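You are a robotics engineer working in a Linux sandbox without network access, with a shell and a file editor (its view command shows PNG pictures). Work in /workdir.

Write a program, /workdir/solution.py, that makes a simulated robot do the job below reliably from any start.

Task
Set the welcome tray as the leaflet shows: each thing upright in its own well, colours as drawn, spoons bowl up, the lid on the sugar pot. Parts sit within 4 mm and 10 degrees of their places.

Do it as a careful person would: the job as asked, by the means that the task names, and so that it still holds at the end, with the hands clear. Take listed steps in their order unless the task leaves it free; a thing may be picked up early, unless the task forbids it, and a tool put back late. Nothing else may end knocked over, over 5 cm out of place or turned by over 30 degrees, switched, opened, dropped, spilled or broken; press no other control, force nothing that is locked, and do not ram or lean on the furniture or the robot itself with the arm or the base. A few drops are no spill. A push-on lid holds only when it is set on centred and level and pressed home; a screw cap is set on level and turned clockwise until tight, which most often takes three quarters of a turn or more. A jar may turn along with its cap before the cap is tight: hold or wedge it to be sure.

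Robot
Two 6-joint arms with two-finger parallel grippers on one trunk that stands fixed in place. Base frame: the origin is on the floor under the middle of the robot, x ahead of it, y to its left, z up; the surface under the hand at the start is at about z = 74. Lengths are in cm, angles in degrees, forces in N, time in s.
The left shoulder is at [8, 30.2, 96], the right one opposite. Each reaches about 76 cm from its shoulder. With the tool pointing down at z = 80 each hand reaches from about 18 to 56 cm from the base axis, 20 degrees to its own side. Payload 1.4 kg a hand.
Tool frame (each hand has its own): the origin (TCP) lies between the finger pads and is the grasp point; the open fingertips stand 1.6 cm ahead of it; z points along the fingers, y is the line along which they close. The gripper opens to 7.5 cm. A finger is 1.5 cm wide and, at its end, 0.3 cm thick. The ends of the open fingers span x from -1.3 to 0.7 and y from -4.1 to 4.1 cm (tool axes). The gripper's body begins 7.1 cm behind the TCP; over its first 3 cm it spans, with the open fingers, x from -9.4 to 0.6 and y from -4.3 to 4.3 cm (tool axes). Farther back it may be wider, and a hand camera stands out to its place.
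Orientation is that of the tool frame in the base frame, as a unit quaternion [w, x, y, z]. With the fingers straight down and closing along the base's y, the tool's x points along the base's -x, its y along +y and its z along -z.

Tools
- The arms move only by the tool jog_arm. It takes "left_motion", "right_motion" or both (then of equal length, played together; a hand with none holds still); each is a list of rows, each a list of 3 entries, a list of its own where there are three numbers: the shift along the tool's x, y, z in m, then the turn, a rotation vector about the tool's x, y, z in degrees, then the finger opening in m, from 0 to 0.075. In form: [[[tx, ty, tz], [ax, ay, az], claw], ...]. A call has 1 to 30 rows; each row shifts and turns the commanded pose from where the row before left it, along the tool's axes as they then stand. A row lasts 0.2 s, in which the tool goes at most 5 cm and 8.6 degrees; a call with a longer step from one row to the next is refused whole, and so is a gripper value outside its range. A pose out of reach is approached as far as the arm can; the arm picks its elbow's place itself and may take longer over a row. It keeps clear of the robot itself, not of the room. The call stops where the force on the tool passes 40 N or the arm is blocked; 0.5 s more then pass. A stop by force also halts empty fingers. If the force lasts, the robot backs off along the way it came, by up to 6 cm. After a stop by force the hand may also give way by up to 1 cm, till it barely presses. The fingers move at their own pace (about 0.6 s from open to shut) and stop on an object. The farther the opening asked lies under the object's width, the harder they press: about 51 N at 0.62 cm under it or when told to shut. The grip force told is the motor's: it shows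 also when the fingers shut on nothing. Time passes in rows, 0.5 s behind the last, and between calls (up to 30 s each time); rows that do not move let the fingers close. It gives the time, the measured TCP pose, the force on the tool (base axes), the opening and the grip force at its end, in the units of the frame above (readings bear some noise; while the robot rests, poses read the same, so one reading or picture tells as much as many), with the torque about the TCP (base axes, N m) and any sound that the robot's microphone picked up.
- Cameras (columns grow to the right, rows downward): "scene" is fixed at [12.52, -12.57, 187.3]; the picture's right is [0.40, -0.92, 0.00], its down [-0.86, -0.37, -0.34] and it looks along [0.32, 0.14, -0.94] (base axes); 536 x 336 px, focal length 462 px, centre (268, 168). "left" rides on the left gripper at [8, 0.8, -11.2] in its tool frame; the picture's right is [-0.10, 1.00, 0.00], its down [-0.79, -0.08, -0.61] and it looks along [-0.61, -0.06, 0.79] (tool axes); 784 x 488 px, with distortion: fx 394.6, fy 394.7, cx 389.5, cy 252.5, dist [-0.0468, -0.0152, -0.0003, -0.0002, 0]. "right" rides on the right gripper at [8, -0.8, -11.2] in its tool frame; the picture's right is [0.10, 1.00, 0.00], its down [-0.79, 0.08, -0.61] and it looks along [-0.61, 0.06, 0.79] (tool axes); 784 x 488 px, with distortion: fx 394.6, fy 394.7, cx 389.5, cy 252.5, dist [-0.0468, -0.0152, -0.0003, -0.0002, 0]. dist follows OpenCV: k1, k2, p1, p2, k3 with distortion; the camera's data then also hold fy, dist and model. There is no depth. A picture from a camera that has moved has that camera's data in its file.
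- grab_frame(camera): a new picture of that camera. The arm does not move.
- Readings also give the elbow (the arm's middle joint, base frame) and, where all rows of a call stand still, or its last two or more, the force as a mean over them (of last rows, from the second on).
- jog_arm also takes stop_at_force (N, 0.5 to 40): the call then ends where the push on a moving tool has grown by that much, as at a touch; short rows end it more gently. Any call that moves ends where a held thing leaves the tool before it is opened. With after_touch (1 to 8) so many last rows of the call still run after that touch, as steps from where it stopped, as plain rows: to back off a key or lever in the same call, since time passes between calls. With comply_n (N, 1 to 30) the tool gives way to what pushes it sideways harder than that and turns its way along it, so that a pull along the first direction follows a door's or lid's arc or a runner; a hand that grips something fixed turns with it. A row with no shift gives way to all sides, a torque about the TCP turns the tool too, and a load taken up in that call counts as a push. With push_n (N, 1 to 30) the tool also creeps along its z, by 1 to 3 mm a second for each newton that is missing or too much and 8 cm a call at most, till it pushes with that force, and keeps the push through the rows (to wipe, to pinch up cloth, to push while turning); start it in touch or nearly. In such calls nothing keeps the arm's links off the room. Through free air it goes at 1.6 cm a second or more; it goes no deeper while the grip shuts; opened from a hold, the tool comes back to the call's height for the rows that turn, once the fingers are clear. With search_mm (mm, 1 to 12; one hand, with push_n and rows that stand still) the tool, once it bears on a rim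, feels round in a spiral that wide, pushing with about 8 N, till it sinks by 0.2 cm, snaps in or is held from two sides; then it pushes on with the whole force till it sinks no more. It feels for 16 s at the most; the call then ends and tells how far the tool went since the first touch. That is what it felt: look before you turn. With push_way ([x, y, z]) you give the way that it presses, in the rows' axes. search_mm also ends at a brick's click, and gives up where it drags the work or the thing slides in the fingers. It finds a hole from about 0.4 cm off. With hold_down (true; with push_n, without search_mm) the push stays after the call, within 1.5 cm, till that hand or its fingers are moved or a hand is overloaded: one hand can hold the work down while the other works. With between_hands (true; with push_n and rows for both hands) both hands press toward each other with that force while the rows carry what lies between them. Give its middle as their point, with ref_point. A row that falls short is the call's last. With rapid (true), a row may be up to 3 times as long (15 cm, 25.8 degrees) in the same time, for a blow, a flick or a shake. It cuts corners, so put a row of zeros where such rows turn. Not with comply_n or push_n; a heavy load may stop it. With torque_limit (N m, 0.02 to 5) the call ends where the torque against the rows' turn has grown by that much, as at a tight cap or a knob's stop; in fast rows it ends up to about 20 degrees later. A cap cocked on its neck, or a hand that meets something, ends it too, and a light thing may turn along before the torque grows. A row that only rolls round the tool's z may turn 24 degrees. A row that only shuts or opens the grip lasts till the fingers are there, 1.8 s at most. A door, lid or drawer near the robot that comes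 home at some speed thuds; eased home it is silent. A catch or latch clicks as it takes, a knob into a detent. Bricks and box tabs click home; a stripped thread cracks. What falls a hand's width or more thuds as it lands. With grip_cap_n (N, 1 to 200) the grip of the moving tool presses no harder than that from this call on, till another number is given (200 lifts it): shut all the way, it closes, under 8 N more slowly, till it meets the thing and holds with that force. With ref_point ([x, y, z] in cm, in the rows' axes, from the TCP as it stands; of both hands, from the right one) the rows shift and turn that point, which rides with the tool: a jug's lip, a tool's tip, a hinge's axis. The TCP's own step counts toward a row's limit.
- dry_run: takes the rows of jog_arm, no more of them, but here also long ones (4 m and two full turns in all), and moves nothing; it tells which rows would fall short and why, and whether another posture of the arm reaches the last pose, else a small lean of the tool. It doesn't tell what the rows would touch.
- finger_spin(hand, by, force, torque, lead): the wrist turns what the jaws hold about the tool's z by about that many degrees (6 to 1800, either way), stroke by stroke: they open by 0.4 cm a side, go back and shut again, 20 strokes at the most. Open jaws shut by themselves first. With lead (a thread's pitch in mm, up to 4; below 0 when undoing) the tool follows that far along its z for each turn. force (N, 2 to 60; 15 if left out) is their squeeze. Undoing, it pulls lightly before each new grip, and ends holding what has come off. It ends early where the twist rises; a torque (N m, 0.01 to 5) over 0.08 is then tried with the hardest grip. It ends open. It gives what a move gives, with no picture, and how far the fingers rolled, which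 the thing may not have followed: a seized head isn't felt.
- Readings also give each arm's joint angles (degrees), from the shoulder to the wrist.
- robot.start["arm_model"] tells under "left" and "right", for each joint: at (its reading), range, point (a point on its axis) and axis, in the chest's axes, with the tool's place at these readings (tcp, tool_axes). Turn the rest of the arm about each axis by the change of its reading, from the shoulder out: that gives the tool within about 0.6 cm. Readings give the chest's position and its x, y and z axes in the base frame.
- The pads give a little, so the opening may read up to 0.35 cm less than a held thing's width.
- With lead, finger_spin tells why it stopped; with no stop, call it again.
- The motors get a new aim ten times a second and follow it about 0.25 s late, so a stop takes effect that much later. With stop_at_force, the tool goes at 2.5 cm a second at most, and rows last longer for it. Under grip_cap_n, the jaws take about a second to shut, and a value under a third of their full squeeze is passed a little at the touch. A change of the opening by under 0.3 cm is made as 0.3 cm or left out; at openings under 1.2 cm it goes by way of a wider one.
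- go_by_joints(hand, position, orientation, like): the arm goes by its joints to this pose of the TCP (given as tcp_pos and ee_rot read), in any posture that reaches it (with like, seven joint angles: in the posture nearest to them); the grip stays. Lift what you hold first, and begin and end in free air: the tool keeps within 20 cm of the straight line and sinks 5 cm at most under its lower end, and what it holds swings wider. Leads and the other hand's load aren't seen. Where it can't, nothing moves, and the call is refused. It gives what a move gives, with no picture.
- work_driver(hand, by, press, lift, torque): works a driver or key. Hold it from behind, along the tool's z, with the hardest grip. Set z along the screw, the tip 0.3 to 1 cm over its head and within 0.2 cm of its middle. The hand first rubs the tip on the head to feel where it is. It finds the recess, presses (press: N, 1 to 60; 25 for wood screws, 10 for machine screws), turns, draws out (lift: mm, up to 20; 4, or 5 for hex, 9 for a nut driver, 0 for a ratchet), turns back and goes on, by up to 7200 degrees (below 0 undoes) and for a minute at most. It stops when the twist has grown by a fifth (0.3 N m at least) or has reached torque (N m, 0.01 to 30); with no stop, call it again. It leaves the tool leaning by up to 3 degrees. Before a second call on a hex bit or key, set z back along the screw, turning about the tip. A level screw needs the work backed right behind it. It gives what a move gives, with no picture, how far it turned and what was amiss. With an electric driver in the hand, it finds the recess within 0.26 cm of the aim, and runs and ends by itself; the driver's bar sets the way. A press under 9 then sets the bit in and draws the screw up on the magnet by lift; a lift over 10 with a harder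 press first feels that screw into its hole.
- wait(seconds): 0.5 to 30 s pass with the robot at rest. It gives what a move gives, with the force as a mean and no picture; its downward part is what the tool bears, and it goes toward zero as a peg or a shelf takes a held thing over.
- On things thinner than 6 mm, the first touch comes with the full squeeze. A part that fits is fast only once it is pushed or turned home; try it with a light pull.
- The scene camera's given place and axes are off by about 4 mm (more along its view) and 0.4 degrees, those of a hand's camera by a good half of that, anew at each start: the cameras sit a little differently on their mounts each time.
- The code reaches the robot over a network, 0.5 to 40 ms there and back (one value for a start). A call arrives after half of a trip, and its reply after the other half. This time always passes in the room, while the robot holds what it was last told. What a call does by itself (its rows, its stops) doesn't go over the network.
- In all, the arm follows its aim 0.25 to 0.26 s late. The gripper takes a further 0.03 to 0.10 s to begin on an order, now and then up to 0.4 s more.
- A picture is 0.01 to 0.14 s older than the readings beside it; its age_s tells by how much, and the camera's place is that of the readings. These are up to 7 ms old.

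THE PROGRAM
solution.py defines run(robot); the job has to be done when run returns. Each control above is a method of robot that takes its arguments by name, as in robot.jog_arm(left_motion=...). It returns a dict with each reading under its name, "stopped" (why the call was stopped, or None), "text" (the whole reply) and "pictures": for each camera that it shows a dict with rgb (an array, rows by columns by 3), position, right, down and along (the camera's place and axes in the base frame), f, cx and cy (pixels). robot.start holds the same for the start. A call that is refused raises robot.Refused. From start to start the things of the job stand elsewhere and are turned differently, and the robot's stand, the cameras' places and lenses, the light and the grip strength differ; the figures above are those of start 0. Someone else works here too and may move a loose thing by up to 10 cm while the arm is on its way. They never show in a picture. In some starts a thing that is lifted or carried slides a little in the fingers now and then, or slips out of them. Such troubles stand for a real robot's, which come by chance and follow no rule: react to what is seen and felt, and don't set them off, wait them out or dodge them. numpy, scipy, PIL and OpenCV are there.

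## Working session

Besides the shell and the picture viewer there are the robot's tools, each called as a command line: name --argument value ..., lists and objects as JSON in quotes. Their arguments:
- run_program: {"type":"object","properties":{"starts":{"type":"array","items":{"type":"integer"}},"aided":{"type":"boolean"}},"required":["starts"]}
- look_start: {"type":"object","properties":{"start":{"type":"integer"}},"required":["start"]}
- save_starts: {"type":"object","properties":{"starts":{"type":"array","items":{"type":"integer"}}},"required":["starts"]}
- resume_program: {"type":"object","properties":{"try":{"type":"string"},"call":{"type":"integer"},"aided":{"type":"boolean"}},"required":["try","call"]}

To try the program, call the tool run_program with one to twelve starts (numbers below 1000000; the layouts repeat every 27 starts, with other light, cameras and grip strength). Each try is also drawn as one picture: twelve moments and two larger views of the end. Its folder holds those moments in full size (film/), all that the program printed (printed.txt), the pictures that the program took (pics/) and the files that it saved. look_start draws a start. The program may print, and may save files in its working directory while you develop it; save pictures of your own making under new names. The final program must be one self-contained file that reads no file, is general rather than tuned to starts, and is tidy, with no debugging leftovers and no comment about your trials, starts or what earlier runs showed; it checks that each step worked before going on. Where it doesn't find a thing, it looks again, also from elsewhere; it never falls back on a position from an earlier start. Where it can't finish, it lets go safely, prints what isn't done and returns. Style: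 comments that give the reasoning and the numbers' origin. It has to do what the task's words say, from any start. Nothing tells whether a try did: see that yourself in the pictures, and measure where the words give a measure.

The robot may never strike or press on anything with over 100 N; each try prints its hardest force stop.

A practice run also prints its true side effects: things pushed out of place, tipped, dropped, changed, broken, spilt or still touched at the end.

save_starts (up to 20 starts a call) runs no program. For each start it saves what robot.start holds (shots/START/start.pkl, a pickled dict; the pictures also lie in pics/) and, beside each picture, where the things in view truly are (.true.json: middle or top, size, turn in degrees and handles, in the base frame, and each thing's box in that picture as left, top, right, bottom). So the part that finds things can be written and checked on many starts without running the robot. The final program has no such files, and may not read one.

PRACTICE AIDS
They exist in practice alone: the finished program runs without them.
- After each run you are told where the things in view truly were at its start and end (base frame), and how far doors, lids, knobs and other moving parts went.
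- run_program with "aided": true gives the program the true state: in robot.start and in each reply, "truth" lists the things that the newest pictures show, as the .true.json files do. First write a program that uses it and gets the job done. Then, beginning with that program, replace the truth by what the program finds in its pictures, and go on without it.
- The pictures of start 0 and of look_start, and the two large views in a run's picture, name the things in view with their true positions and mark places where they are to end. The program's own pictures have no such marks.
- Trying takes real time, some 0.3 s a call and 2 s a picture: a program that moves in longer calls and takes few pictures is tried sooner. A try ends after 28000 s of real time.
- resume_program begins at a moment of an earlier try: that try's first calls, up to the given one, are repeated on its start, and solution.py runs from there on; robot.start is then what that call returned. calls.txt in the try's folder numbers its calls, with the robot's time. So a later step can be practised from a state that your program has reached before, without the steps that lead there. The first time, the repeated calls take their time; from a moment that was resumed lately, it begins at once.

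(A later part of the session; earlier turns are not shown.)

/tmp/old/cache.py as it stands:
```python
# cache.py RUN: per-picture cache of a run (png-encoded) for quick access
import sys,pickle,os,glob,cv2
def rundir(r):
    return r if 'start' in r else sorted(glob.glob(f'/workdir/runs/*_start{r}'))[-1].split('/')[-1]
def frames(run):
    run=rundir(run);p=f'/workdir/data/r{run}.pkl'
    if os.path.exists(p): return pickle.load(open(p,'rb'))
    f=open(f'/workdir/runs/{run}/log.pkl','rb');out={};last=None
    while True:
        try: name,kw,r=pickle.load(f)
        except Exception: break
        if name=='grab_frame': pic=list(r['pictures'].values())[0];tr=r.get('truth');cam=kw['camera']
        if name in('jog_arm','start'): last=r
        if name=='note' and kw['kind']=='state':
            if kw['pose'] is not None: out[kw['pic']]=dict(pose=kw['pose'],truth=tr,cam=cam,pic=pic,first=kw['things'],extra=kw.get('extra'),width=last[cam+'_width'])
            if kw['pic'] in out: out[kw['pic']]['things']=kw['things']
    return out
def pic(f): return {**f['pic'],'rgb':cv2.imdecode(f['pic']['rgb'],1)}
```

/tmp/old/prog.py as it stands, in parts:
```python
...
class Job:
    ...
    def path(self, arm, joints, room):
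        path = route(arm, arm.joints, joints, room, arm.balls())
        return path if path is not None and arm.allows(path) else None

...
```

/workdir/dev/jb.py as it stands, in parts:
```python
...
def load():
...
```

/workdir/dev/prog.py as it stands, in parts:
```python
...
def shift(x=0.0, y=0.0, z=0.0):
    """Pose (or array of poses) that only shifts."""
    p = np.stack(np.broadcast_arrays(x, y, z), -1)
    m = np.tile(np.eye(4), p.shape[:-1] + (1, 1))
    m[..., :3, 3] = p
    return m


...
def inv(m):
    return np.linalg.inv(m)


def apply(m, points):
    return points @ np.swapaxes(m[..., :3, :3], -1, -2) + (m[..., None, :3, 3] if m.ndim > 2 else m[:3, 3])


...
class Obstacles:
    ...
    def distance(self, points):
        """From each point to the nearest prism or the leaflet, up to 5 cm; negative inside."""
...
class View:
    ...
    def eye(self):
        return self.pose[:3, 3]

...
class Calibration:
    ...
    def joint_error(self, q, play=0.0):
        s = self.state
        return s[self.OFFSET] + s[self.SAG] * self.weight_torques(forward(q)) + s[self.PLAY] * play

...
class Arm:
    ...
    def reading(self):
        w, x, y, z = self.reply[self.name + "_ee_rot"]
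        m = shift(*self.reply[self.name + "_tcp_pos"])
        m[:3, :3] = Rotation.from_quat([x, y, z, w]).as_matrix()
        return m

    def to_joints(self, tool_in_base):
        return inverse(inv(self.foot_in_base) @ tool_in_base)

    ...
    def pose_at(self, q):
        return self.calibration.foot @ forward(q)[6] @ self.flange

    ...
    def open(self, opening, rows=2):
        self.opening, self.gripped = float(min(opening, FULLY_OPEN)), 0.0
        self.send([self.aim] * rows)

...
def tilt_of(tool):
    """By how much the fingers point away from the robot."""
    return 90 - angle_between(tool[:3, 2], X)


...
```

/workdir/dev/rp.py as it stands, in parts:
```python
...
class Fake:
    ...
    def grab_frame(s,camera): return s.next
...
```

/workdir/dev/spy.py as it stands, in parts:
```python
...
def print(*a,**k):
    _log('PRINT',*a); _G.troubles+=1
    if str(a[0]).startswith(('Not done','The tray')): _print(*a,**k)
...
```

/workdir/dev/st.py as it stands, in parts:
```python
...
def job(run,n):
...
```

```bash
cd /workdir/dev; cat rr.py; export OMP_NUM_THREADS=1; python rr.py 052_start24 391 398; awk '$1>=340 && $1<380' ../runs/052_start24/log.txt | grep -v " pic " | cut -c1-170; ls ../runs/052_start24/film
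```

```text
# rr.py RUN a b [arm]: raw readings of calls
import sys,pickle,numpy as np
from prog import *
from cache import rundir
np.set_printoptions(precision=2,suppress=True,linewidth=200)
f=open(f'/workdir/runs/{rundir(sys.argv[1])}/log.pkl','rb');a,b=map(int,sys.argv[2:4]);s=(sys.argv[4:] or ['right'])[0];n=-1
while n<b:
    name,kw,r=pickle.load(f)
    if name=='note': continue
    n+=1
    if n>=a and name=='jog_arm':
        w,x,y,z=r[s+'_ee_rot'];R=Rotation.from_quat([x,y,z,w]).as_matrix()
        print(n,np.array(r[s+'_tcp_pos']),f'tilt {np.degrees(np.arcsin(R[0,2])):.1f}','F',np.array(r[s+'_contact_force']),'M',np.array(r[s+'_moment']),'w',r[s+'_width'],r[s+'_finger_force'],np.array(r[s+'_joint angles']).round(1),r['stopped'] or '')
391 [54.24  5.1  80.46] tilt 30.0 F [-2.9 -2.6  0.1] M [ 0.04 -0.02  0.04] w 4.03 18.2 [36.9 61.2  0.  56.4 27.9 94.3  4.7] 
392 [53.9   4.73 82.8 ] tilt 28.9 F [ 0.1  0.6 -1.9] M [0.03 0.05 0.01] w 4.03 17.7 [36.9 59.6  0.  53.3 33.8 94.5  4.7] 
394 [ 59.73 -31.67  86.68] tilt 36.2 F [-0.6 -0.2  3.8] M [0.1  0.13 0.04] w 4.03 17.7 [ -3.6  40.    0.   81.4  22.4  80.3 -14.3] 
395 [ 58.6  -31.56  87.02] tilt 32.7 F [-9.1  0.7 -1.5] M [ 0.02 -0.1   0.03] w 4.03 17.7 [ -3.5  40.    0.   79.1  28.5  80.6 -14.4] 
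396 [ 59.1  -31.73  86.86] tilt 33.7 F [ 0.4 -0.4  1.9] M [0.03 0.01 0.04] w 4.03 17.9 [ -3.4  40.3   0.   79.3  26.7  81.2 -14.4] 
397 [ 59.01 -31.75  86.65] tilt 33.7 F [-0.8  0.3  1.2] M [0.02 0.03 0.04] w 5.21 0.1 [ -3.5  40.3   0.   79.8  26.2  81.3 -14.3] 
398 [ 59.25 -31.86  89.42] tilt 33.6 F [-0.4  0.5 -1.3] M [ 0.01 -0.03  0.  ] w 5.21 0.1 [ -3.4  39.4   0.   74.9  32.2  81.7 -14.4] 
 344 PICK shortbread right [-16.47  10.56  79.  ] lean 24 w3.0 site [0.  0.  6.5] [38. 23. 26. 18. -3.  7.]
 347   confirm shortbread True  c0.77 s0.89 d0.07  err[ 0.05  0.01 -0.  ] tilt 0/0
 347   confirm teal capsule True  c0.68 s0.96 d0.07  err[ 0.03 -0.   -0.08] tilt 3/0
 350   confirm shortbread True  c0.84 s0.91 d0.01  err[ 0.05  0.   -0.01] tilt 0/0
 350   confirm teal capsule True  c0.79 s0.96 d0.01  err[ 0.03  0.   -0.08] tilt 3/0
 351    glide [ 0.01 -0.18 -0.51] miss [ 0.01 -0.05  0.01] 0.1 
 352    glide [-0.01  0.06 -1.9 ] miss [0.04 0.01 0.04] 0.1 
 353    glide [-0.05 -0.01 -0.84] miss [0.06 0.05 0.1 ] 0.2 
 354    glide [-0.06 -0.05 -0.1 ] miss [ 0.02 -0.01 -0.02] 0.2 
 355   shut (20.0,) 2.93 18.2
 356    glide [0. 0. 3.] miss [-0.16 -0.18 -0.42] 0.9 [-16.62  10.32  77.77]
 360   witness dist 44 angle 38 slant 75 cpu 1.3
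 360  PUT [ 6.05 -8.   75.8 ] 1.6 lean 24 [  5.  54. -27.  41.  -2.   5.]
 362   load  s0.80 w2.93 dh [ 0.03  0.02 -0.03 -0.3   1.42  0.06] foot [ 5.81 -8.02 79.69] err[ 0.03  0.01 -0.01] tilt 1/1
 363    glide [ 0.12  0.01 -1.3 ] miss [-0.03  0.03 -0.03] 0.2 [ 5.99 -7.97 78.37]
 364    glide [ 0.03 -0.03 -0.47] miss [ 0.07 -0.05  0.05] 0.1 [ 6.11 -8.05 77.95]
 365    glide [-0.07  0.05 -0.3 ] miss [ 0.05  0.02 -0.04] 0.1 [ 6.09 -7.99 77.61]
 366    glide [-0.05 -0.02 -0.71] miss [0.04 0.01 0.25] 0.1 [ 6.1  -7.99 77.15]
 367    glide [-0.04 -0.01 -0.5 ] miss [0.03 0.01 0.47] 0.1 [ 6.09 -7.99 77.12]
 368    stir 0.4 [ 5.92 -8.04 75.87]
 369    glide [ 0.07  0.02 -0.5 ] miss [-0.1  -0.05  0.36] 0.0 [ 5.94 -8.05 75.74]
 371   load  s0.82 w2.89 dh [ 0.05 -0.   -0.02  0.17  1.07 -0.02] foot [ 5.86 -8.06 75.77] err[-0.02 -0.02 -0.03] tilt 1/1
 371  DOWN True [-0.19 -0.06 -0.03]
 374    glide [0.   0.01 3.  ] miss [-0.13  0.05 -0.38] 0.2 
 377   confirm shortbread True shortbread 2 c0.56 s0.89 d0.14 [ 6.05 -7.99 79.62] err[-0.    0.04  0.02] tilt 0/0
 379 ===== milk cpu 113
00_0s.png
01_41s.png
02_83s.png
03_155s.png
04_225s.png
05_317s.png
06_499s.png
07_683s.png
08_894s.png
09_1047s.png
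10_1222s.png
11_1368s.png
```

View /workdir/runs/052_start24/film.png

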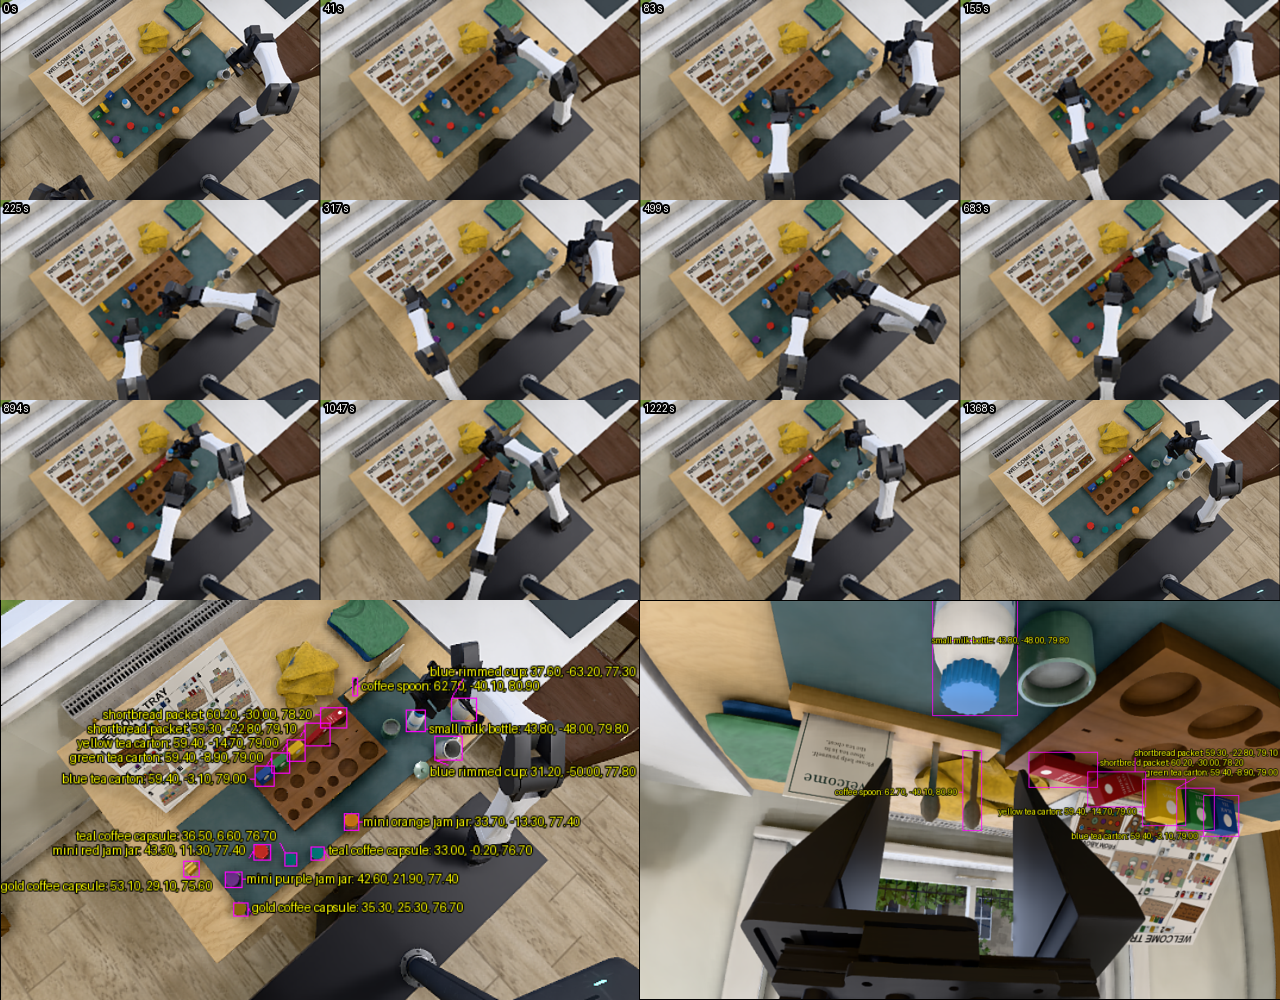

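```bash
cd /workdir/dev; cat st.py; cat ../src/20_world.py | sed -n 1,180p
```

```text
# offline restore of a saved job
import pickle,sys,numpy as np,cv2
sys.path.insert(0,'/workdir/dev')
import prog as P
np.set_printoptions(precision=2,suppress=True,linewidth=200)
def job(run,n):
    s=pickle.load(open(f'/workdir/runs/{run}/log.pkl','rb'))[2]
    s['pictures']={k:{**v,'rgb':cv2.imdecode(v['rgb'],1)} for k,v in s['pictures'].items()}
    class R:
        start=s; Refused=KeyError
        def dry_run(self,**k): return {'text':''}
    J=P.Job(R()); S=pickle.load(open(f'/workdir/runs/{run}/job_{n}.pk','rb'))
    J.rng,J.last_seen=S['rng'],S['last']
    J.things=[P.Thing(n,p,s) for n,p,s,d in S['things']]
    for a,(c,f,l) in zip(J.arms,S['arms']):
        a.calibration.__dict__.update(c); a.__dict__.update(f); a.lens.__dict__.update(l)
    return J


# ------------------------------------------------------------------------- the fixed furniture
# All of it is measured from pictures, in the tray's frame.

TABLE_Z, MAT_Z, TRAY_Z, RACK_Z = 74.0, 75.2, 77.4, 77.2
TRAY = ((-11.3, 11.3), (-18.0, 18.0))
MAT = ((-21.1, 11.0), (-42.9, 42.9))
RACK = ((7.4, 11.0), (-42.0, -20.5))
TABLE = ((-25.5, 14.0), (-57.0, 57.0))               # the part of it where things may lie
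FURNITURE = [block(*TRAY, (MAT_Z, TRAY_Z)), block(*MAT, (TABLE_Z, MAT_Z)), block(*RACK, (MAT_Z, RACK_Z))]
CLOTHS = ((14.0, 40.0), (-60.0, -2.0), 79.5)         # the duster and the shirts behind the mat
LEAFLET = np.array([0.866, 0.0, -0.5, 25.3])         # it leans back by 30 degrees and stands behind this plane
LEAFLET_SPAN = (-3.0, 48.0)
PLATFORM = ((-9.0, 15.6), (-42.0, 42.0), 85.2)       # the arms' common foot plate, in the base frame
PLATE = block(*PLATFORM[:2], (80, PLATFORM[2]))

# The wells in the leaflet's order: x, y, depth, then the radius, or half the length along x and along y.
WELLS = {
    "blue tea": (6.05, 14.2, 1.6, 1.2, 2.4), "green tea": (6.05, 8.4, 1.6, 1.2, 2.4), "yellow tea": (6.05, 2.6, 1.6, 1.2, 2.4),
    "shortbread 1": (6.05, -3.6, 1.6, 0.9, 1.6), "shortbread 2": (6.05, -8.0, 1.6, 0.9, 1.6), "milk": (6.05, -14.2, 1.6, 2.2),
    "card": (10.25, 2.0, 1.6, 0.16, 4.6),
    "red jam": (-0.75, 14.2, 1.4, 2.1), "orange jam": (-0.75, 8.0, 1.4, 2.1), "purple jam": (-0.75, 1.8, 1.4, 2.1),
    "pot": (-0.15, -5.4, 1.2, 2.7), "spoon 1": (-0.55, -11.4, 1.8, 0.2, 0.48), "spoon 2": (-0.55, -15.4, 1.8, 0.2, 0.48),
    "gold capsule 1": (-7.55, 15.2, 1.2, 1.63), "teal capsule 1": (-7.55, 10.2, 1.2, 1.63),
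    "gold capsule 2": (-7.55, 5.2, 1.2, 1.63), "teal capsule 2": (-7.55, 0.2, 1.2, 1.63),
    "cup 1": (-7.35, -5.8, 1.2, 2.92), "cup 2": (-7.35, -14.0, 1.2, 2.92),
}
# The rack's slots, in which the spoons and the card stand at first.
SLOTS = {"spoon 3": (9.27, -22.75, 1.6, 0.2, 0.48), "spoon 4": (9.27, -27.55, 1.6, 0.2, 0.48), "card 2": (9.07, -36.75, 1.6, 0.16, 4.6)}
STEPS = [step for well in WELLS for step in ((well, "lid") if well == "pot" else (well,))]

# Where a thing stands when it is seated, and how deep below the rim.  The cups' handles point to
# the robot.  The lid's plug reaches 0.7 cm into the pot, which is 4 cm high.
SEATS = {name: (shift(x, y, rim - depth) @ turn(Z, 180 * ("cup" in name)), depth)
         for holes, rim in ((WELLS, TRAY_Z), (SLOTS, RACK_Z)) for name, (x, y, depth, *_) in holes.items()}
SEATS["lid"] = (SEATS["pot"][0] @ shift(z=4.0 - 0.7), 0.7)


def sort_of(seat):
    return seat.rstrip(" 1234")


def inside(points, area, margin=0.0):
    (x0, x1), (y0, y1) = area[:2]
    x, y = points[..., 0], points[..., 1]
    return (x > x0 - margin) & (x < x1 + margin) & (y > y0 - margin) & (y < y1 + margin)


def height_maps():
    """The furniture's height for each millimetre of the table: with the holes closed, and open.

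    The holes are made 2.5 mm wider all round, so that a roughly known thing still sinks in.
    """
    xs, ys = (np.arange(low + 0.05, high, 0.1) for low, high in TABLE)
    points = grid(xs, ys).reshape(len(xs), len(ys), 2)
    tops = np.select([inside(points, TRAY), inside(points, RACK), inside(points, MAT)], [TRAY_Z, RACK_Z, MAT_Z], TABLE_Z)
    floors = tops.copy()
    for x, y, depth, *size in [*WELLS.values(), *SLOTS.values()]:
        off = abs(points - (x, y))
        floors[((off - size).max(-1) if len(size) == 2 else np.linalg.norm(off, axis=-1) - size[0]) < 0.25] -= depth
    return tops, floors


TOPS, FLOORS = height_maps()


def ground_height(points, heights=FLOORS):
    i, j = (np.clip((points[..., k] - TABLE[k][0]) * 10, 0, heights.shape[k] - 1).astype(int) for k in (0, 1))
    return heights[i, j]


def landmark_edges():
    """Points on the wells' rims and the furniture's outlines.

    A row holds the point, the outward direction, how the colour changes going inward, and when
    the point is on the outline: 0 always, 1 if its side faces the camera, -1 if it faces away.
    """
    # A change of hue alone is not mistaken for the edge of a shadow.
    darker, redder = unit(np.array([[-1.0, -1, -1], [1, -0.2, -0.8]]))
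    rows = []

    def sides(xs, ys, heights, changes, pitch):
        corners = np.array([(xs[0], ys[0]), (xs[0], ys[1]), (xs[1], ys[1]), (xs[1], ys[0]), (xs[0], ys[0])])
        for a, b, outward, change in zip(corners, corners[1:], (-X, Y, X, -Y), changes):
            count = int(np.ceil(np.linalg.norm(b - a) / pitch))
            for t, (z, when) in itertools.product((np.arange(count) + 0.5) / count, heights):
                if change is not None:
                    rows.append(np.r_[a + (b - a) * t, z, outward, change, when])

    for x, y, _, *size in WELLS.values():
        if len(size) == 1:
            for a in np.linspace(0, 2 * np.pi, 28, endpoint=False):
                outward = np.array([np.cos(a), np.sin(a), 0])
                rows.append(np.r_[(x, y, TRAY_Z) + size[0] * outward, outward, darker, 0])
        else:
            sides((x - size[0], x + size[0]), (y - size[1], y + size[1]), [(TRAY_Z, 0)], [darker] * 4, 0.6)
    sides(*TRAY, [(TRAY_Z, -1), (MAT_Z + 0.15, 1)], [redder, redder, darker, redder], 0.8)      # its shadow hides the foot
    sides(*MAT, [(MAT_Z, -1), (TABLE_Z, 1)], [-redder] * 4, 1.0)
    sides(*RACK, [(RACK_Z, -1), (MAT_Z + 0.15, 1)], [redder, redder, None, None], 1.0)
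    return np.array(rows)


LANDMARKS = landmark_edges()


# ------------------------------------------------------------------------------------ the hand
# A finger as the cameras show it: at each z of the tool, the x of its back edge and its
# thickness.  Its front edge is straight.

FINGER = np.array([(1.6, -0.4, 0.3), (0.0, -1.75, 0.5), (-1.45, -2.7, 0.7), (-3.2, -3.8, 1.45), (-4.4, -6.3, 2.1),
                   (-5.0, -9.6, 2.4), (-6.5, -9.6, 2.7)])
FINGER_FRONT = 0.7
FULLY_OPEN = 7.5
# Its silhouette in its own hand's camera: x, distance from the pad's face, z.
FINGER_OUTLINE = np.array([(-3.76, 0, -3.2), (-1.72, 0, 0.02), (-0.46, 0, 1.4), (0.6, 0, 1.42), (0.6, 0.28, 1.42),
                           (0.75, 0.66, -1.45), (0.75, 1.56, -3.6)])


def finger_pieces(width):
    """The corners of convex pieces that make up both fingers."""
    return [np.array([(x, side * (width / 2 + y), z) for z, back, thick in FINGER[k:k + 2]
                      for x in (back, FINGER_FRONT) for y in (0, thick)])
            for side in (1, -1) for k in range(len(FINGER) - 1)]


def shut_hand():
    """Balls (x, y, z, radius, finger) that cover the hand: points on the fingers, larger ones behind."""
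    balls = []
    for z in (1.6, 0.8, 0.0, -0.7, -1.45, -2.3, -3.2, -4.4, -5.0):
        back, thick = (np.interp(-z, -FINGER[:, 0], FINGER[:, k]) for k in (1, 2))
        for x in np.linspace(back, FINGER_FRONT, int(np.ceil((FINGER_FRONT - back) / 1.7)) + 1):
            balls += [(x, side * y, z, 0, side) for side in (1, -1) for y in (0, thick)]
    balls += [(x, y, -7.5, 1.2, 0) for x in (-8.6, -6, -3, -0.4) for y in (-3.6, -1.2, 1.2, 3.6)]      # slide rail
    balls += [(-8.3, 0, -9.6, 1.9, 0)] + [(-CRANK, 0, z, 3.0, 0) for z in (-11, -14, -17)]            # motors
    balls += [(x, 0, -12, 0.9, 0) for x in (0, 1.5, 3, 4.5, 6)]                                        # camera rod
    balls += [(8.3, y, -12, 1.8, 0) for y in (-0.8, 0.8)]                                              # camera
    return np.array(balls, float)


SHUT_HAND = shut_hand()


def hand_balls(width):
    """The hand's balls (x, y, z, radius) at an opening, or at each of an array of openings."""
    return SHUT_HAND[:, :4] + np.asarray(width)[..., None, None] / 2 * SHUT_HAND[:, 4:] * (0, 1, 0, 0)


class Obstacles:
    """The room as upright prisms with rounded corners, so that straight up is always free."""

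    def __init__(self, prisms):
        """A prism is x, y, heading, half length, half width, rounding radius, top."""
        self.prisms = np.array(prisms, float).reshape(-1, 7)

    def distance(self, points):
        """From each point to the nearest prism or the leaflet, up to 5 cm; negative inside."""
        flat = points.reshape(-1, 3).astype(np.float32)
        near = np.maximum(-(flat @ LEAFLET[:3] + LEAFLET[3]),
                          np.maximum(LEAFLET_SPAN[0] - flat[:, 1], flat[:, 1] - LEAFLET_SPAN[1]))
        near = np.minimum(near, flat[:, 2] - TABLE_Z)
        for x, y, heading, a, b, radius, top in self.prisms.tolist():
            size = np.hypot(a, b) + radius + 5
            i = np.nonzero((flat[:, 2] < top + 5) & (abs(flat[:, 0] - x) < size) & (abs(flat[:, 1] - y) < size))[0]
            dx, dy, dz = (flat[i] - np.float32([x, y, top])).T
            c, s = np.cos(np.radians(heading)), np.sin(np.radians(heading))
            u, v = abs(c * dx + s * dy) - a, abs(c * dy - s * dx) - b
            side = np.hypot(np.maximum(u, 0), np.maximum(v, 0)) + np.minimum(np.maximum(u, v), 0) - radius
            gap = np.hypot(np.maximum(side, 0), np.maximum(dz, 0)) + np.minimum(np.maximum(side, dz), 0)
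            near[i] = np.minimum(near[i], gap)
        return np.minimum(near, 5).reshape(points.shape[:-1])

    def clearance(self, poses, balls):
        """The least room (up to 2 cm or more) around balls that ride on each of the poses."""
        return (self.distance(apply(poses, balls[..., :3])) - balls[..., 3]).min(-1)


def prism(xs, ys, top, frame=np.eye(4)):
    x, y, _ = apply(frame, np.array([np.mean(xs), np.mean(ys), 0]))
    return (x, y, np.degrees(np.arctan2(frame[1, 0], frame[0, 0])), np.ptp(xs) / 2, np.ptp(ys) / 2, 0, top)
```

```bash
cd /workdir/dev; export OMP_NUM_THREADS=1; python build.py rec spy >/dev/null; cat > /tmp/p24.py <<'EOF'
import sys,pickle
sys.path.insert(0,'/workdir/dev')
from st import *
from prog import *
J=job('052_start24',379); arm=J.arms[0]
f=open('/workdir/runs/052_start24/log.pkl','rb');n=-1;C={}
while n<396:
    name,kw,r=pickle.load(f)
    if name=='note': continue
    n+=1
    if n>=391: C[n]=(name,kw,r)
for n,(name,kw,r) in C.items(): print(n,name,len(kw.get('right_motion',[])),r.get('t'),r['text'][:0])
arm.reply=C[392][2]; arm.read=arm.to_joints(arm.reading())
milk=[t for t in J.things if t.name=='milk'][0]
T=arm.tool; hold=inv(T)@shift(1,22.26,77.49)
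B=arm.reading()
rows=C[394][1]['right_motion']
# commanded end is unknown; start from reading + lift shortfall
B=shift(.36,.34,.72)@B
room=J.room(milk)
pts=apply(hold,milk.kind.bumpers)
for s,r,o in rows:
    S=np.eye(4);S[:3,:3]=Rotation.from_rotvec(r,degrees=True).as_matrix();S[:3,3]=np.array(s)*100
    B=B@S; q=arm.to_joints(B); q=q+arm.calibration.joint_error(q,arm.play); P=arm.pose_at(q)
    print((P@hold)[:3,3],f'{tilt_of(P):.0f}',room.distance(apply(P,pts)).min().round(2),q.round())
print(milk.kind.bumpers.round(1))
EOF
python /tmp/p24.py; cat ../src/25_kinds.py | sed -n 1,60p
```

```text
391 jog_arm 4 583.4 
392 jog_arm 7 585.8 
393 dry_run 25 None 
394 jog_arm 17 589.9 
395 jog_arm 5 591.4 
396 jog_arm 5 592.9 
[ 0.83 22.15 77.53] 28 2.1 [ 37.  62. -41.  37.  -3.   3.]
[ 0.88 22.22 80.6 ] 28 3.98 [ 37.  61. -47.  43.  -3.   3.]
[ 0.95 22.32 84.44] 28 5.0 [ 37.  64. -60.  54.  -3.   3.]
[ 2.42 19.12 84.82] 28 3.18 [ 33.  60. -54.  52.  -2.   2.]
[ 3.81 15.52 84.87] 28 2.61 [ 29.  57. -48.  49.  -0.  -0.]
[ 4.96 11.83 84.94] 29 2.68 [ 25.  54. -43.  47.   1.  -2.]
[ 5.87  8.09 85.02] 29 2.82 [ 21.  52. -39.  45.   2.  -4.]
[ 6.52  4.29 85.1 ] 30 2.87 [ 17.  50. -35.  43.   3.  -6.]
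[ 6.92  0.45 85.2 ] 31 1.96 [ 13.  47. -31.  41.   5.  -8.]
[ 7.06 -3.4  85.31] 31 1.9 [  9.  45. -28.  40.   6. -10.]
[ 6.93 -7.25 85.42] 32 2.0 [  5.  43. -24.  39.   7. -12.]
[  6.53 -11.08  85.55] 33 2.11 [  0.  41. -21.  37.   8. -14.]
[  6.   -14.16  84.93] 33 3.11 [ -3.  40. -17.  35.  10. -16.]
[  5.95 -14.23  81.89] 33 2.65 [ -3.  41. -13.  29.  10. -16.]
[  5.93 -14.27  80.24] 33 2.69 [ -3.  42. -11.  26.  10. -16.]
[  5.91 -14.28  79.66] 33 2.25 [ -3.  43. -10.  25.  10. -16.]
[  5.91 -14.28  79.66] 33 2.25 [ -3.  43. -10.  25.  10. -16.]
[[ 1.9  0.   0. ]
 [ 1.8  0.7  0. ]
 [ 1.3  1.3  0. ]
 [ 0.7  1.8  0. ]
 [ 0.   1.9  0. ]
 [-0.7  1.8  0. ]
 [-1.3  1.3  0. ]
 [-1.8  0.7  0. ]
 [-1.9  0.   0. ]
 [-1.8 -0.7  0. ]
 [-1.3 -1.3  0. ]
 [-0.7 -1.8  0. ]
 [-0.  -1.9  0. ]
 [ 0.7 -1.8  0. ]
 [ 1.3 -1.3  0. ]
 [ 1.8 -0.7  0. ]
 [ 2.1  0.   0.2]
 [ 1.9  0.8  0.2]
 [ 1.5  1.5  0.2]
 [ 0.8  1.9  0.2]
 [ 0.   2.1  0.2]
 [-0.8  1.9  0.2]
 [-1.5  1.5  0.2]
 [-1.9  0.8  0.2]
 [-2.1  0.   0.2]
 [-1.9 -0.8  0.2]
 [-1.5 -1.5  0.2]
 [-0.8 -1.9  0.2]
 [-0.  -2.1  0.2]
 [ 0.8 -1.9  0.2]
 [ 1.5 -1.5  0.2]
 [ 1.9 -0.8  0.2]
 [ 2.1  0.   5.9]
 [ 1.9  0.8  5.9]
 [ 1.5  1.5  5.9]
 [ 0.8  1.9  5.9]
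 [ 0.   2.1  5.9]
 [-0.8  1.9  5.9]
 [-1.5  1.5  5.9]
 [-1.9  0.8  5.9]
 [-2.1  0.   5.9]
 [-1.9 -0.8  5.9]
 [-1.5 -1.5  5.9]
 [-0.8 -1.9  5.9]
 [-0.  -2.1  5.9]
 [ 0.8 -1.9  5.9]
 [ 1.5 -1.5  5.9]
 [ 1.9 -0.8  5.9]
 [ 1.4  0.   9.1]
 [ 1.3  0.5  9.1]
 [ 1.   1.   9.1]
 [ 0.5  1.3  9.1]
 [ 0.   1.4  9.1]
 [-0.5  1.3  9.1]
 [-1.   1.   9.1]
 [-1.3  0.5  9.1]
 [-1.4  0.   9.1]
 [-1.3 -0.5  9.1]
 [-1.  -1.   9.1]
 [-0.5 -1.3  9.1]
 [-0.  -1.4  9.1]
 [ 0.5 -1.3  9.1]
 [ 1.  -1.   9.1]
 [ 1.3 -0.5  9.1]
 [ 1.4  0.   9.2]
 [ 1.2  0.5  9.2]
 [ 1.   1.   9.2]
 [ 0.5  1.2  9.2]
 [ 0.   1.4  9.2]
 [-0.5  1.2  9.2]
 [-1.   1.   9.2]
 [-1.2  0.5  9.2]
 [-1.4  0.   9.2]
 [-1.2 -0.5  9.2]
 [-1.  -1.   9.2]
 [-0.5 -1.2  9.2]
 [-0.  -1.4  9.2]
 [ 0.5 -1.2  9.2]
 [ 1.  -1.   9.2]
 [ 1.2 -0.5  9.2]
 [ 0.2  2.1  0.2]
 [-2.1 -0.1  5.1]
 [-1.8  0.4  6.6]
 [ 2.  -0.7  2.7]
 [ 0.3 -0.3  9.2]
 [-1.6  1.4  2.7]
 [-1.1 -1.8  0.9]
 [-0.6 -1.1  7.6]
 [ 1.6  1.4  1.2]
 [-1.1  1.2  0. ]
 [ 1.2 -1.5  6.4]
 [ 1.5 -1.5  2.5]
 [ 1.4 -0.1  8.3]
 [-0.8  2.   0.9]
 [-1.9 -0.8  1.7]
 [ 1.4  0.   7.4]
 [ 2.1  0.3  4. ]
 [-0.  -0.1  0. ]
 [-2.   0.5  3.8]
 [-0.2 -2.1  1.5]
 [ 0.2 -1.2  8. ]
 [ 1.1  1.8  0.7]
 [ 2.   0.6  0.2]
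 [ 0.   1.9  6.5]
 [ 1.9 -1.   3. ]
 [-1.4  0.1  8.9]
 [-1.4  1.5  4.4]
 [-1.5 -1.5  4.1]
 [-0.8 -0.7  7.6]
 [ 1.8  1.1  1.6]
 [-1.4  0.9  0. ]
 [-1.6 -1.1  6.4]
 [ 0.7 -2.   4.1]
 [-0.6 -1.3  8.2]
 [ 0.   2.1  3.7]
 [-2.  -0.8  5.2]
 [-0.9 -1.3  7.2]
 [ 2.1 -0.2  2.6]
 [-0.1  0.4  9.2]
 [-1.9  0.9  5.6]
 [-0.8 -1.9  5.1]
 [ 1.1 -0.9  8. ]
 [ 1.2  1.7  5.3]
 [ 0.7  1.5  0. ]
 [ 1.9 -0.3  6.5]
 [ 1.3 -1.6  5.1]
 [ 0.6  1.3  8.9]
 [-1.2  1.8  5.2]
 [-1.7 -1.3  5.8]
 [ 0.3  1.7  7. ]
 [ 2.   0.5  4.1]
 [ 0.7  0.5  0. ]
 [-2.1  0.2  2.7]
 [ 0.1 -2.1  4.2]
 [-1.1 -0.6  8. ]
 [ 0.4  2.1  4.6]
 [-2.   0.1  0.2]
 [-1.1  1.6  6.2]
 [ 2.  -0.6  5.7]
 [-0.3 -0.3  9.2]
 [-1.7  1.3  1.5]
 [-1.1 -1.8  5.5]
 [ 0.9 -0.7  7.6]
 [ 1.5  1.4  3.7]
 [ 0.2  1.1  0. ]
 [ 0.2 -1.9  6.4]
 [ 0.9 -1.9  5. ]
 [ 1.  -1.   8.5]
 [-0.3  2.1  0.6]
 [-1.7 -1.2  0.8]
 [ 1.  -1.1  7.3]
 [ 2.1  0.2  2.9]
 [-0.5 -1.   9.2]
 [-2.   0.5  5.6]
 [-0.1 -2.1  2.1]
 [-0.2 -1.3  8. ]
 [ 1.1  1.8  5.8]
 [ 0.2 -2.   0.2]
 [ 1.2  1.6  6.3]
 [ 1.5 -1.4  2.8]
 [-0.9  1.1  8.4]
 [-0.9  1.9  5.6]
 [-1.3 -1.6  5.9]
 [-1.6  0.6  7. ]
 [ 1.9  0.9  5.9]
 [ 0.2 -0.2  0. ]
 [-1.8 -0.6  6.4]
 [ 0.5 -2.   4.8]
 [-1.3 -0.5  9. ]
 [ 0.   2.1  3.9]
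 [-2.1 -0.1  1.5]
 [-1.7 -0.2  7. ]
 [ 2.  -0.6  2.8]
 [ 0.3  0.1  9.2]
 [-1.6  1.4  3.4]
 [-0.5 -2.   5.1]
 [ 0.4 -1.1  7.6]
 [ 1.4  1.6  1.3]
 [-0.8  0.6  0. ]
 [ 1.7 -0.9  6.4]
 [ 1.5 -1.5  3.8]
 [ 1.3  0.5  8.5]
 [-0.7  2.   0.7]
 [-1.9 -0.8  0.8]
 [ 1.3  0.8  7.3]
 [ 2.1  0.1  2.3]
 [ 0.6  0.7  0. ]
 [-2.   0.5  3.9]
 [ 0.2 -2.1  1.4]
 [ 0.7 -1.1  8. ]
 [ 0.8  1.9  5.4]
 [ 0.7  1.9  0.1]
 [-0.7  1.8  6.3]
 [ 1.8 -1.   4.2]
 [ 1.   0.9  9.2]
 [-1.2  1.7  1.3]
 [-1.5 -1.5  3.4]
 [ 0.7 -0.8  7.6]
 [ 1.8  1.1  1.7]
 [-1.1 -0.   0. ]]


# --------------------------------------------------------------------------- the sorts of things

class Kind:
    """The shape and colours of one sort of thing.  Its origin is under its middle, x is its front."""

    def __init__(self, solids, marks=(), rests=(), symmetry=0, lines=()):
        """`marks` are (colour, test of points) pairs, `rests` the ways to lie beside standing upright.

        `symmetry` is how often it looks the same in a full turn about its z; 0 stands for round.
        `lines` are thin plates whose outlines show on its surface.
        """
        self.solids, self.rests, self.symmetry = solids, [np.eye(4), *rests], symmetry
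        self.hull = Solid(np.vstack([s.corners for s in solids]))
        self.height = self.hull.corners[:, 2].max()
        self.middle = np.array([0, 0, self.height / 2])
        self.stands = np.ptp(self.hull.corners[:, 0]) > 1          # a flatter thing falls over
        self.size = np.linalg.norm(self.hull.corners - self.middle, axis=1).max()
        self.outlined = [*solids, *lines]
        self.dotted = symmetry == 2                                # those are the cartons

        # Points on the surface, from a sequence that spreads any number of the first ones evenly.
        faces = np.vstack([s.corners[s.hull.simplices] for s in solids])
        owner = np.concatenate([np.full(len(s.hull.simplices), k) for k, s in enumerate(solids)])
        normals = np.vstack([s.hull.equations[:, :3] for s in solids])
        order = np.lexsort((np.arctan2(normals[:, 1], normals[:, 0]).round(2), normals[:, 2].round(1), owner))
        faces, owner, normals = faces[order], owner[order], normals[order]
        sides = faces[:, 1:] - faces[:, :1]
        area = np.cumsum(np.linalg.norm(np.cross(sides[:, 0], sides[:, 1]), axis=1)) / 2
        draws = (0.5 + np.arange(SKIN)[:, None] * np.array([0.618034, 0.414214, 0.732051])) % 1
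        k, uv = np.searchsorted(area, draws[:, 0] * area[-1]), draws[:, 1:]
        uv = np.where(uv.sum(1, keepdims=True) > 1, 1 - uv, uv)
        self.points = faces[k, 0] + (uv[..., None] * sides[k]).sum(1)
        self.areas = normals[k] * area[-1] / SKIN
        self.colours = np.array([COLOURS.index(s.colour) for s in solids])[owner[k]]
        for colour, test in marks:
            self.colours[test(*self.points.T)] = COLOURS.index(colour)
        self.bare = np.ones((len(SIGHTS), SKIN), bool)        # from which sides no other solid hides a point
        for (j, solid), (row, sight) in itertools.product(enumerate(solids * (len(solids) > 1)), zip(self.bare, SIGHTS)):
            row[owner[k] != j] &= ~solid.hides(np.eye(4), 100 * sight, self.points[owner[k] != j], 0.01)
        corners = self.hull.corners[self.hull.hull.vertices]
        self.bumpers = np.vstack([corners[::1 if len(corners) < 30 else 2], self.points[:120]])


SKIN = 1200
SIGHTS = np.array([turn(Z, 137.5 * k)[:3, :3] @ (np.sqrt(1 - z * z), 0, z) for k, z in enumerate(np.linspace(-1, 1, 200))])
ON_FACE, ON_SIDE, ON_HEAD = turn(Y, 90), turn(X, 90), turn(X, 180)


def carton(depth, width, height, colour, dot_z, dot_radius):
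    """The white dot on both faces tells the top from the bottom."""
    dot = ("white", lambda x, y, z: np.hypot(y, z - dot_z) < dot_radius)
    discs = apply(shift(z=dot_z) @ turn(Y, np.array([90, -90])), rim(dot_radius, depth / 2, "white").corners)
    return Kind([block((-depth / 2, depth / 2), (-width / 2, width / 2), (0, height), colour)], [dot],
                [ON_FACE, ON_SIDE, ON_HEAD], 2, [Solid(disc, "white") for disc in discs])


def jar(colour):
    return Kind([lathe([(1.8, 0), (1.97, 0.2), (1.97, 3.3), (1.8, 3.5)], colour + " jam"),
```

```bash
cd /workdir/dev; cat > ../solution.py <<'EOF'
import pickle,numpy as np
def run(robot):
    f=open('/workdir/runs/052_start24/log.pkl','rb');n=-1
    while n<394:
        name,kw,r=pickle.load(f)
        if name!='note': n+=1
    rows=kw['right_motion']
    def show(r):
        print(r['right_tcp_pos'],r['right_width'],r['right_contact_force'])
        for t in robot.grab_frame(camera='right')['truth']:
            if 'milk' in t['name'] or 'short' in t['name']: print('  ',t['name'][:9],t['centre'],t['tilt'])
    show(robot.start)
    for a,b in ((0,3),(3,9),(9,12),(12,13),(13,17)):
        show(robot.jog_arm(right_motion=rows[a:b]))
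EOF
```

```text
(no output)
```

resume_program --try "052_start24" --call 392 --aided true

```text
start 24: the program ran to its end; ended at 592 s after 11 calls; force stops 0; side effects: wt milk is still touched; picture: runs/057_start24/film.png
truly, at the start (base frame, cm): blue tea carton middle [64.5, 9.4, 78.4], turned 102.0 degrees; green tea carton middle [59.7, 21.6, 78.4], turned -82.0 degrees; yellow tea carton middle [60.8, 16.1, 78.4], turned -5.0 degrees; shortbread packet middle [51.8, 18.7, 79.0], turned 21.0 degrees; shortbread packet middle [36.5, -5.6, 79.0], turned -157.0 degrees; small milk bottle middle [54.6, 5.3, 79.8], turned 27.0 degrees; mini red jam jar middle [43.3, 11.3, 77.4], turned 108.0 degrees; mini orange jam jar middle [33.6, -13.3, 77.4], turned -136.0 degrees; mini purple jam jar middle [42.6, 21.9, 77.4], turned 60.0 degrees; gold coffee capsule middle [53.1, 29.1, 75.6], turned -148.0 degrees; teal coffee capsule middle [33.0, -0.2, 76.7], turned 124.0 degrees; gold coffee capsule middle [35.3, 25.3, 76.7], turned -107.0 degrees; teal coffee capsule middle [36.5, 6.6, 76.7], turned -90.0 degrees; blue rimmed cup middle [31.4, -49.9, 77.9], turned -74.0 degrees; coffee spoon middle [62.4, -40.2, 80.9], turned -90.0 degrees; blue rimmed cup middle [37.6, -63.0, 77.3], turned -71.0 degrees
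truly, at the end (base frame, cm): blue tea carton middle [59.3, -3.4, 79.0], turned 90.0 degrees; green tea carton middle [59.3, -9.0, 79.0], turned -89.0 degrees; yellow tea carton middle [59.2, -14.8, 79.0], turned -89.0 degrees; shortbread packet middle [59.5, -28.1, 79.3], turned 102.0 degrees; shortbread packet middle [59.2, -22.0, 80.2], turned 93.0 degrees; small milk bottle middle [60.3, -32.0, 84.9], turned 7.0 degrees; mini red jam jar middle [43.3, 11.3, 77.4], turned 108.0 degrees; mini orange jam jar middle [33.6, -13.3, 77.4], turned -136.0 degrees; mini purple jam jar middle [42.6, 21.9, 77.4], turned 60.0 degrees; gold coffee capsule middle [53.1, 29.1, 75.6], turned -148.0 degrees; teal coffee capsule middle [33.0, -0.2, 76.7], turned 124.0 degrees; gold coffee capsule middle [35.3, 25.3, 76.7], turned -107.0 degrees; teal coffee capsule middle [36.5, 6.6, 76.7], turned -90.0 degrees; coffee spoon middle [62.4, -40.2, 80.9], turned -90.0 degrees; blue rimmed cup middle [37.6, -63.0, 77.3], turned -71.0 degrees; coffee spoon middle [62.4, -45.0, 80.9], turned -90.0 degrees
[53.9, 4.72, 82.82] 4.03 [-0.3, -0.9, -0.3]
   shortbrea [59.2, -25.5, 79.6] 0
   shortbrea [59.2, -21.2, 79.6] 0
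   small mil [53.9, 4.7, 80.5] 1
[53.31, 4.34, 88.24] 4.03 [-8.4, -6.1, -3.9]
   shortbrea [59.2, -25.5, 79.6] 0
   shortbrea [59.2, -21.2, 79.6] 0
   small mil [53.3, 4.2, 85.9] 2
[59.6, -17.29, 89.35] 4.03 [5.8, 1.9, 0.1]
   shortbrea [59.2, -25.5, 79.6] 0
   shortbrea [59.2, -21.2, 79.6] 0
   small mil [59.6, -17.5, 87.2] 1
[58.8, -28.46, 89.66] 3.99 [-7.4, -0.9, -2.0]
   shortbrea [59.1, -27.2, 79.2] 55
   shortbrea [59.3, -22.5, 79.6] 55
   small mil [59.0, -28.6, 87.6] 13
[58.32, -31.45, 88.66] 3.99 [-1.6, 0.6, -0.4]
   shortbrea [59.2, -27.3, 79.1] 65
   shortbrea [59.2, -22.2, 79.9] 48
   small mil [58.5, -31.4, 86.6] 12
[60.11, -31.78, 86.68] 4.03 [-0.2, -0.5, 3.9]
   shortbrea [59.5, -28.1, 79.3] 106
   shortbrea [59.2, -22.0, 80.2] 34
   small mil [60.3, -32.0, 84.9] 2
```

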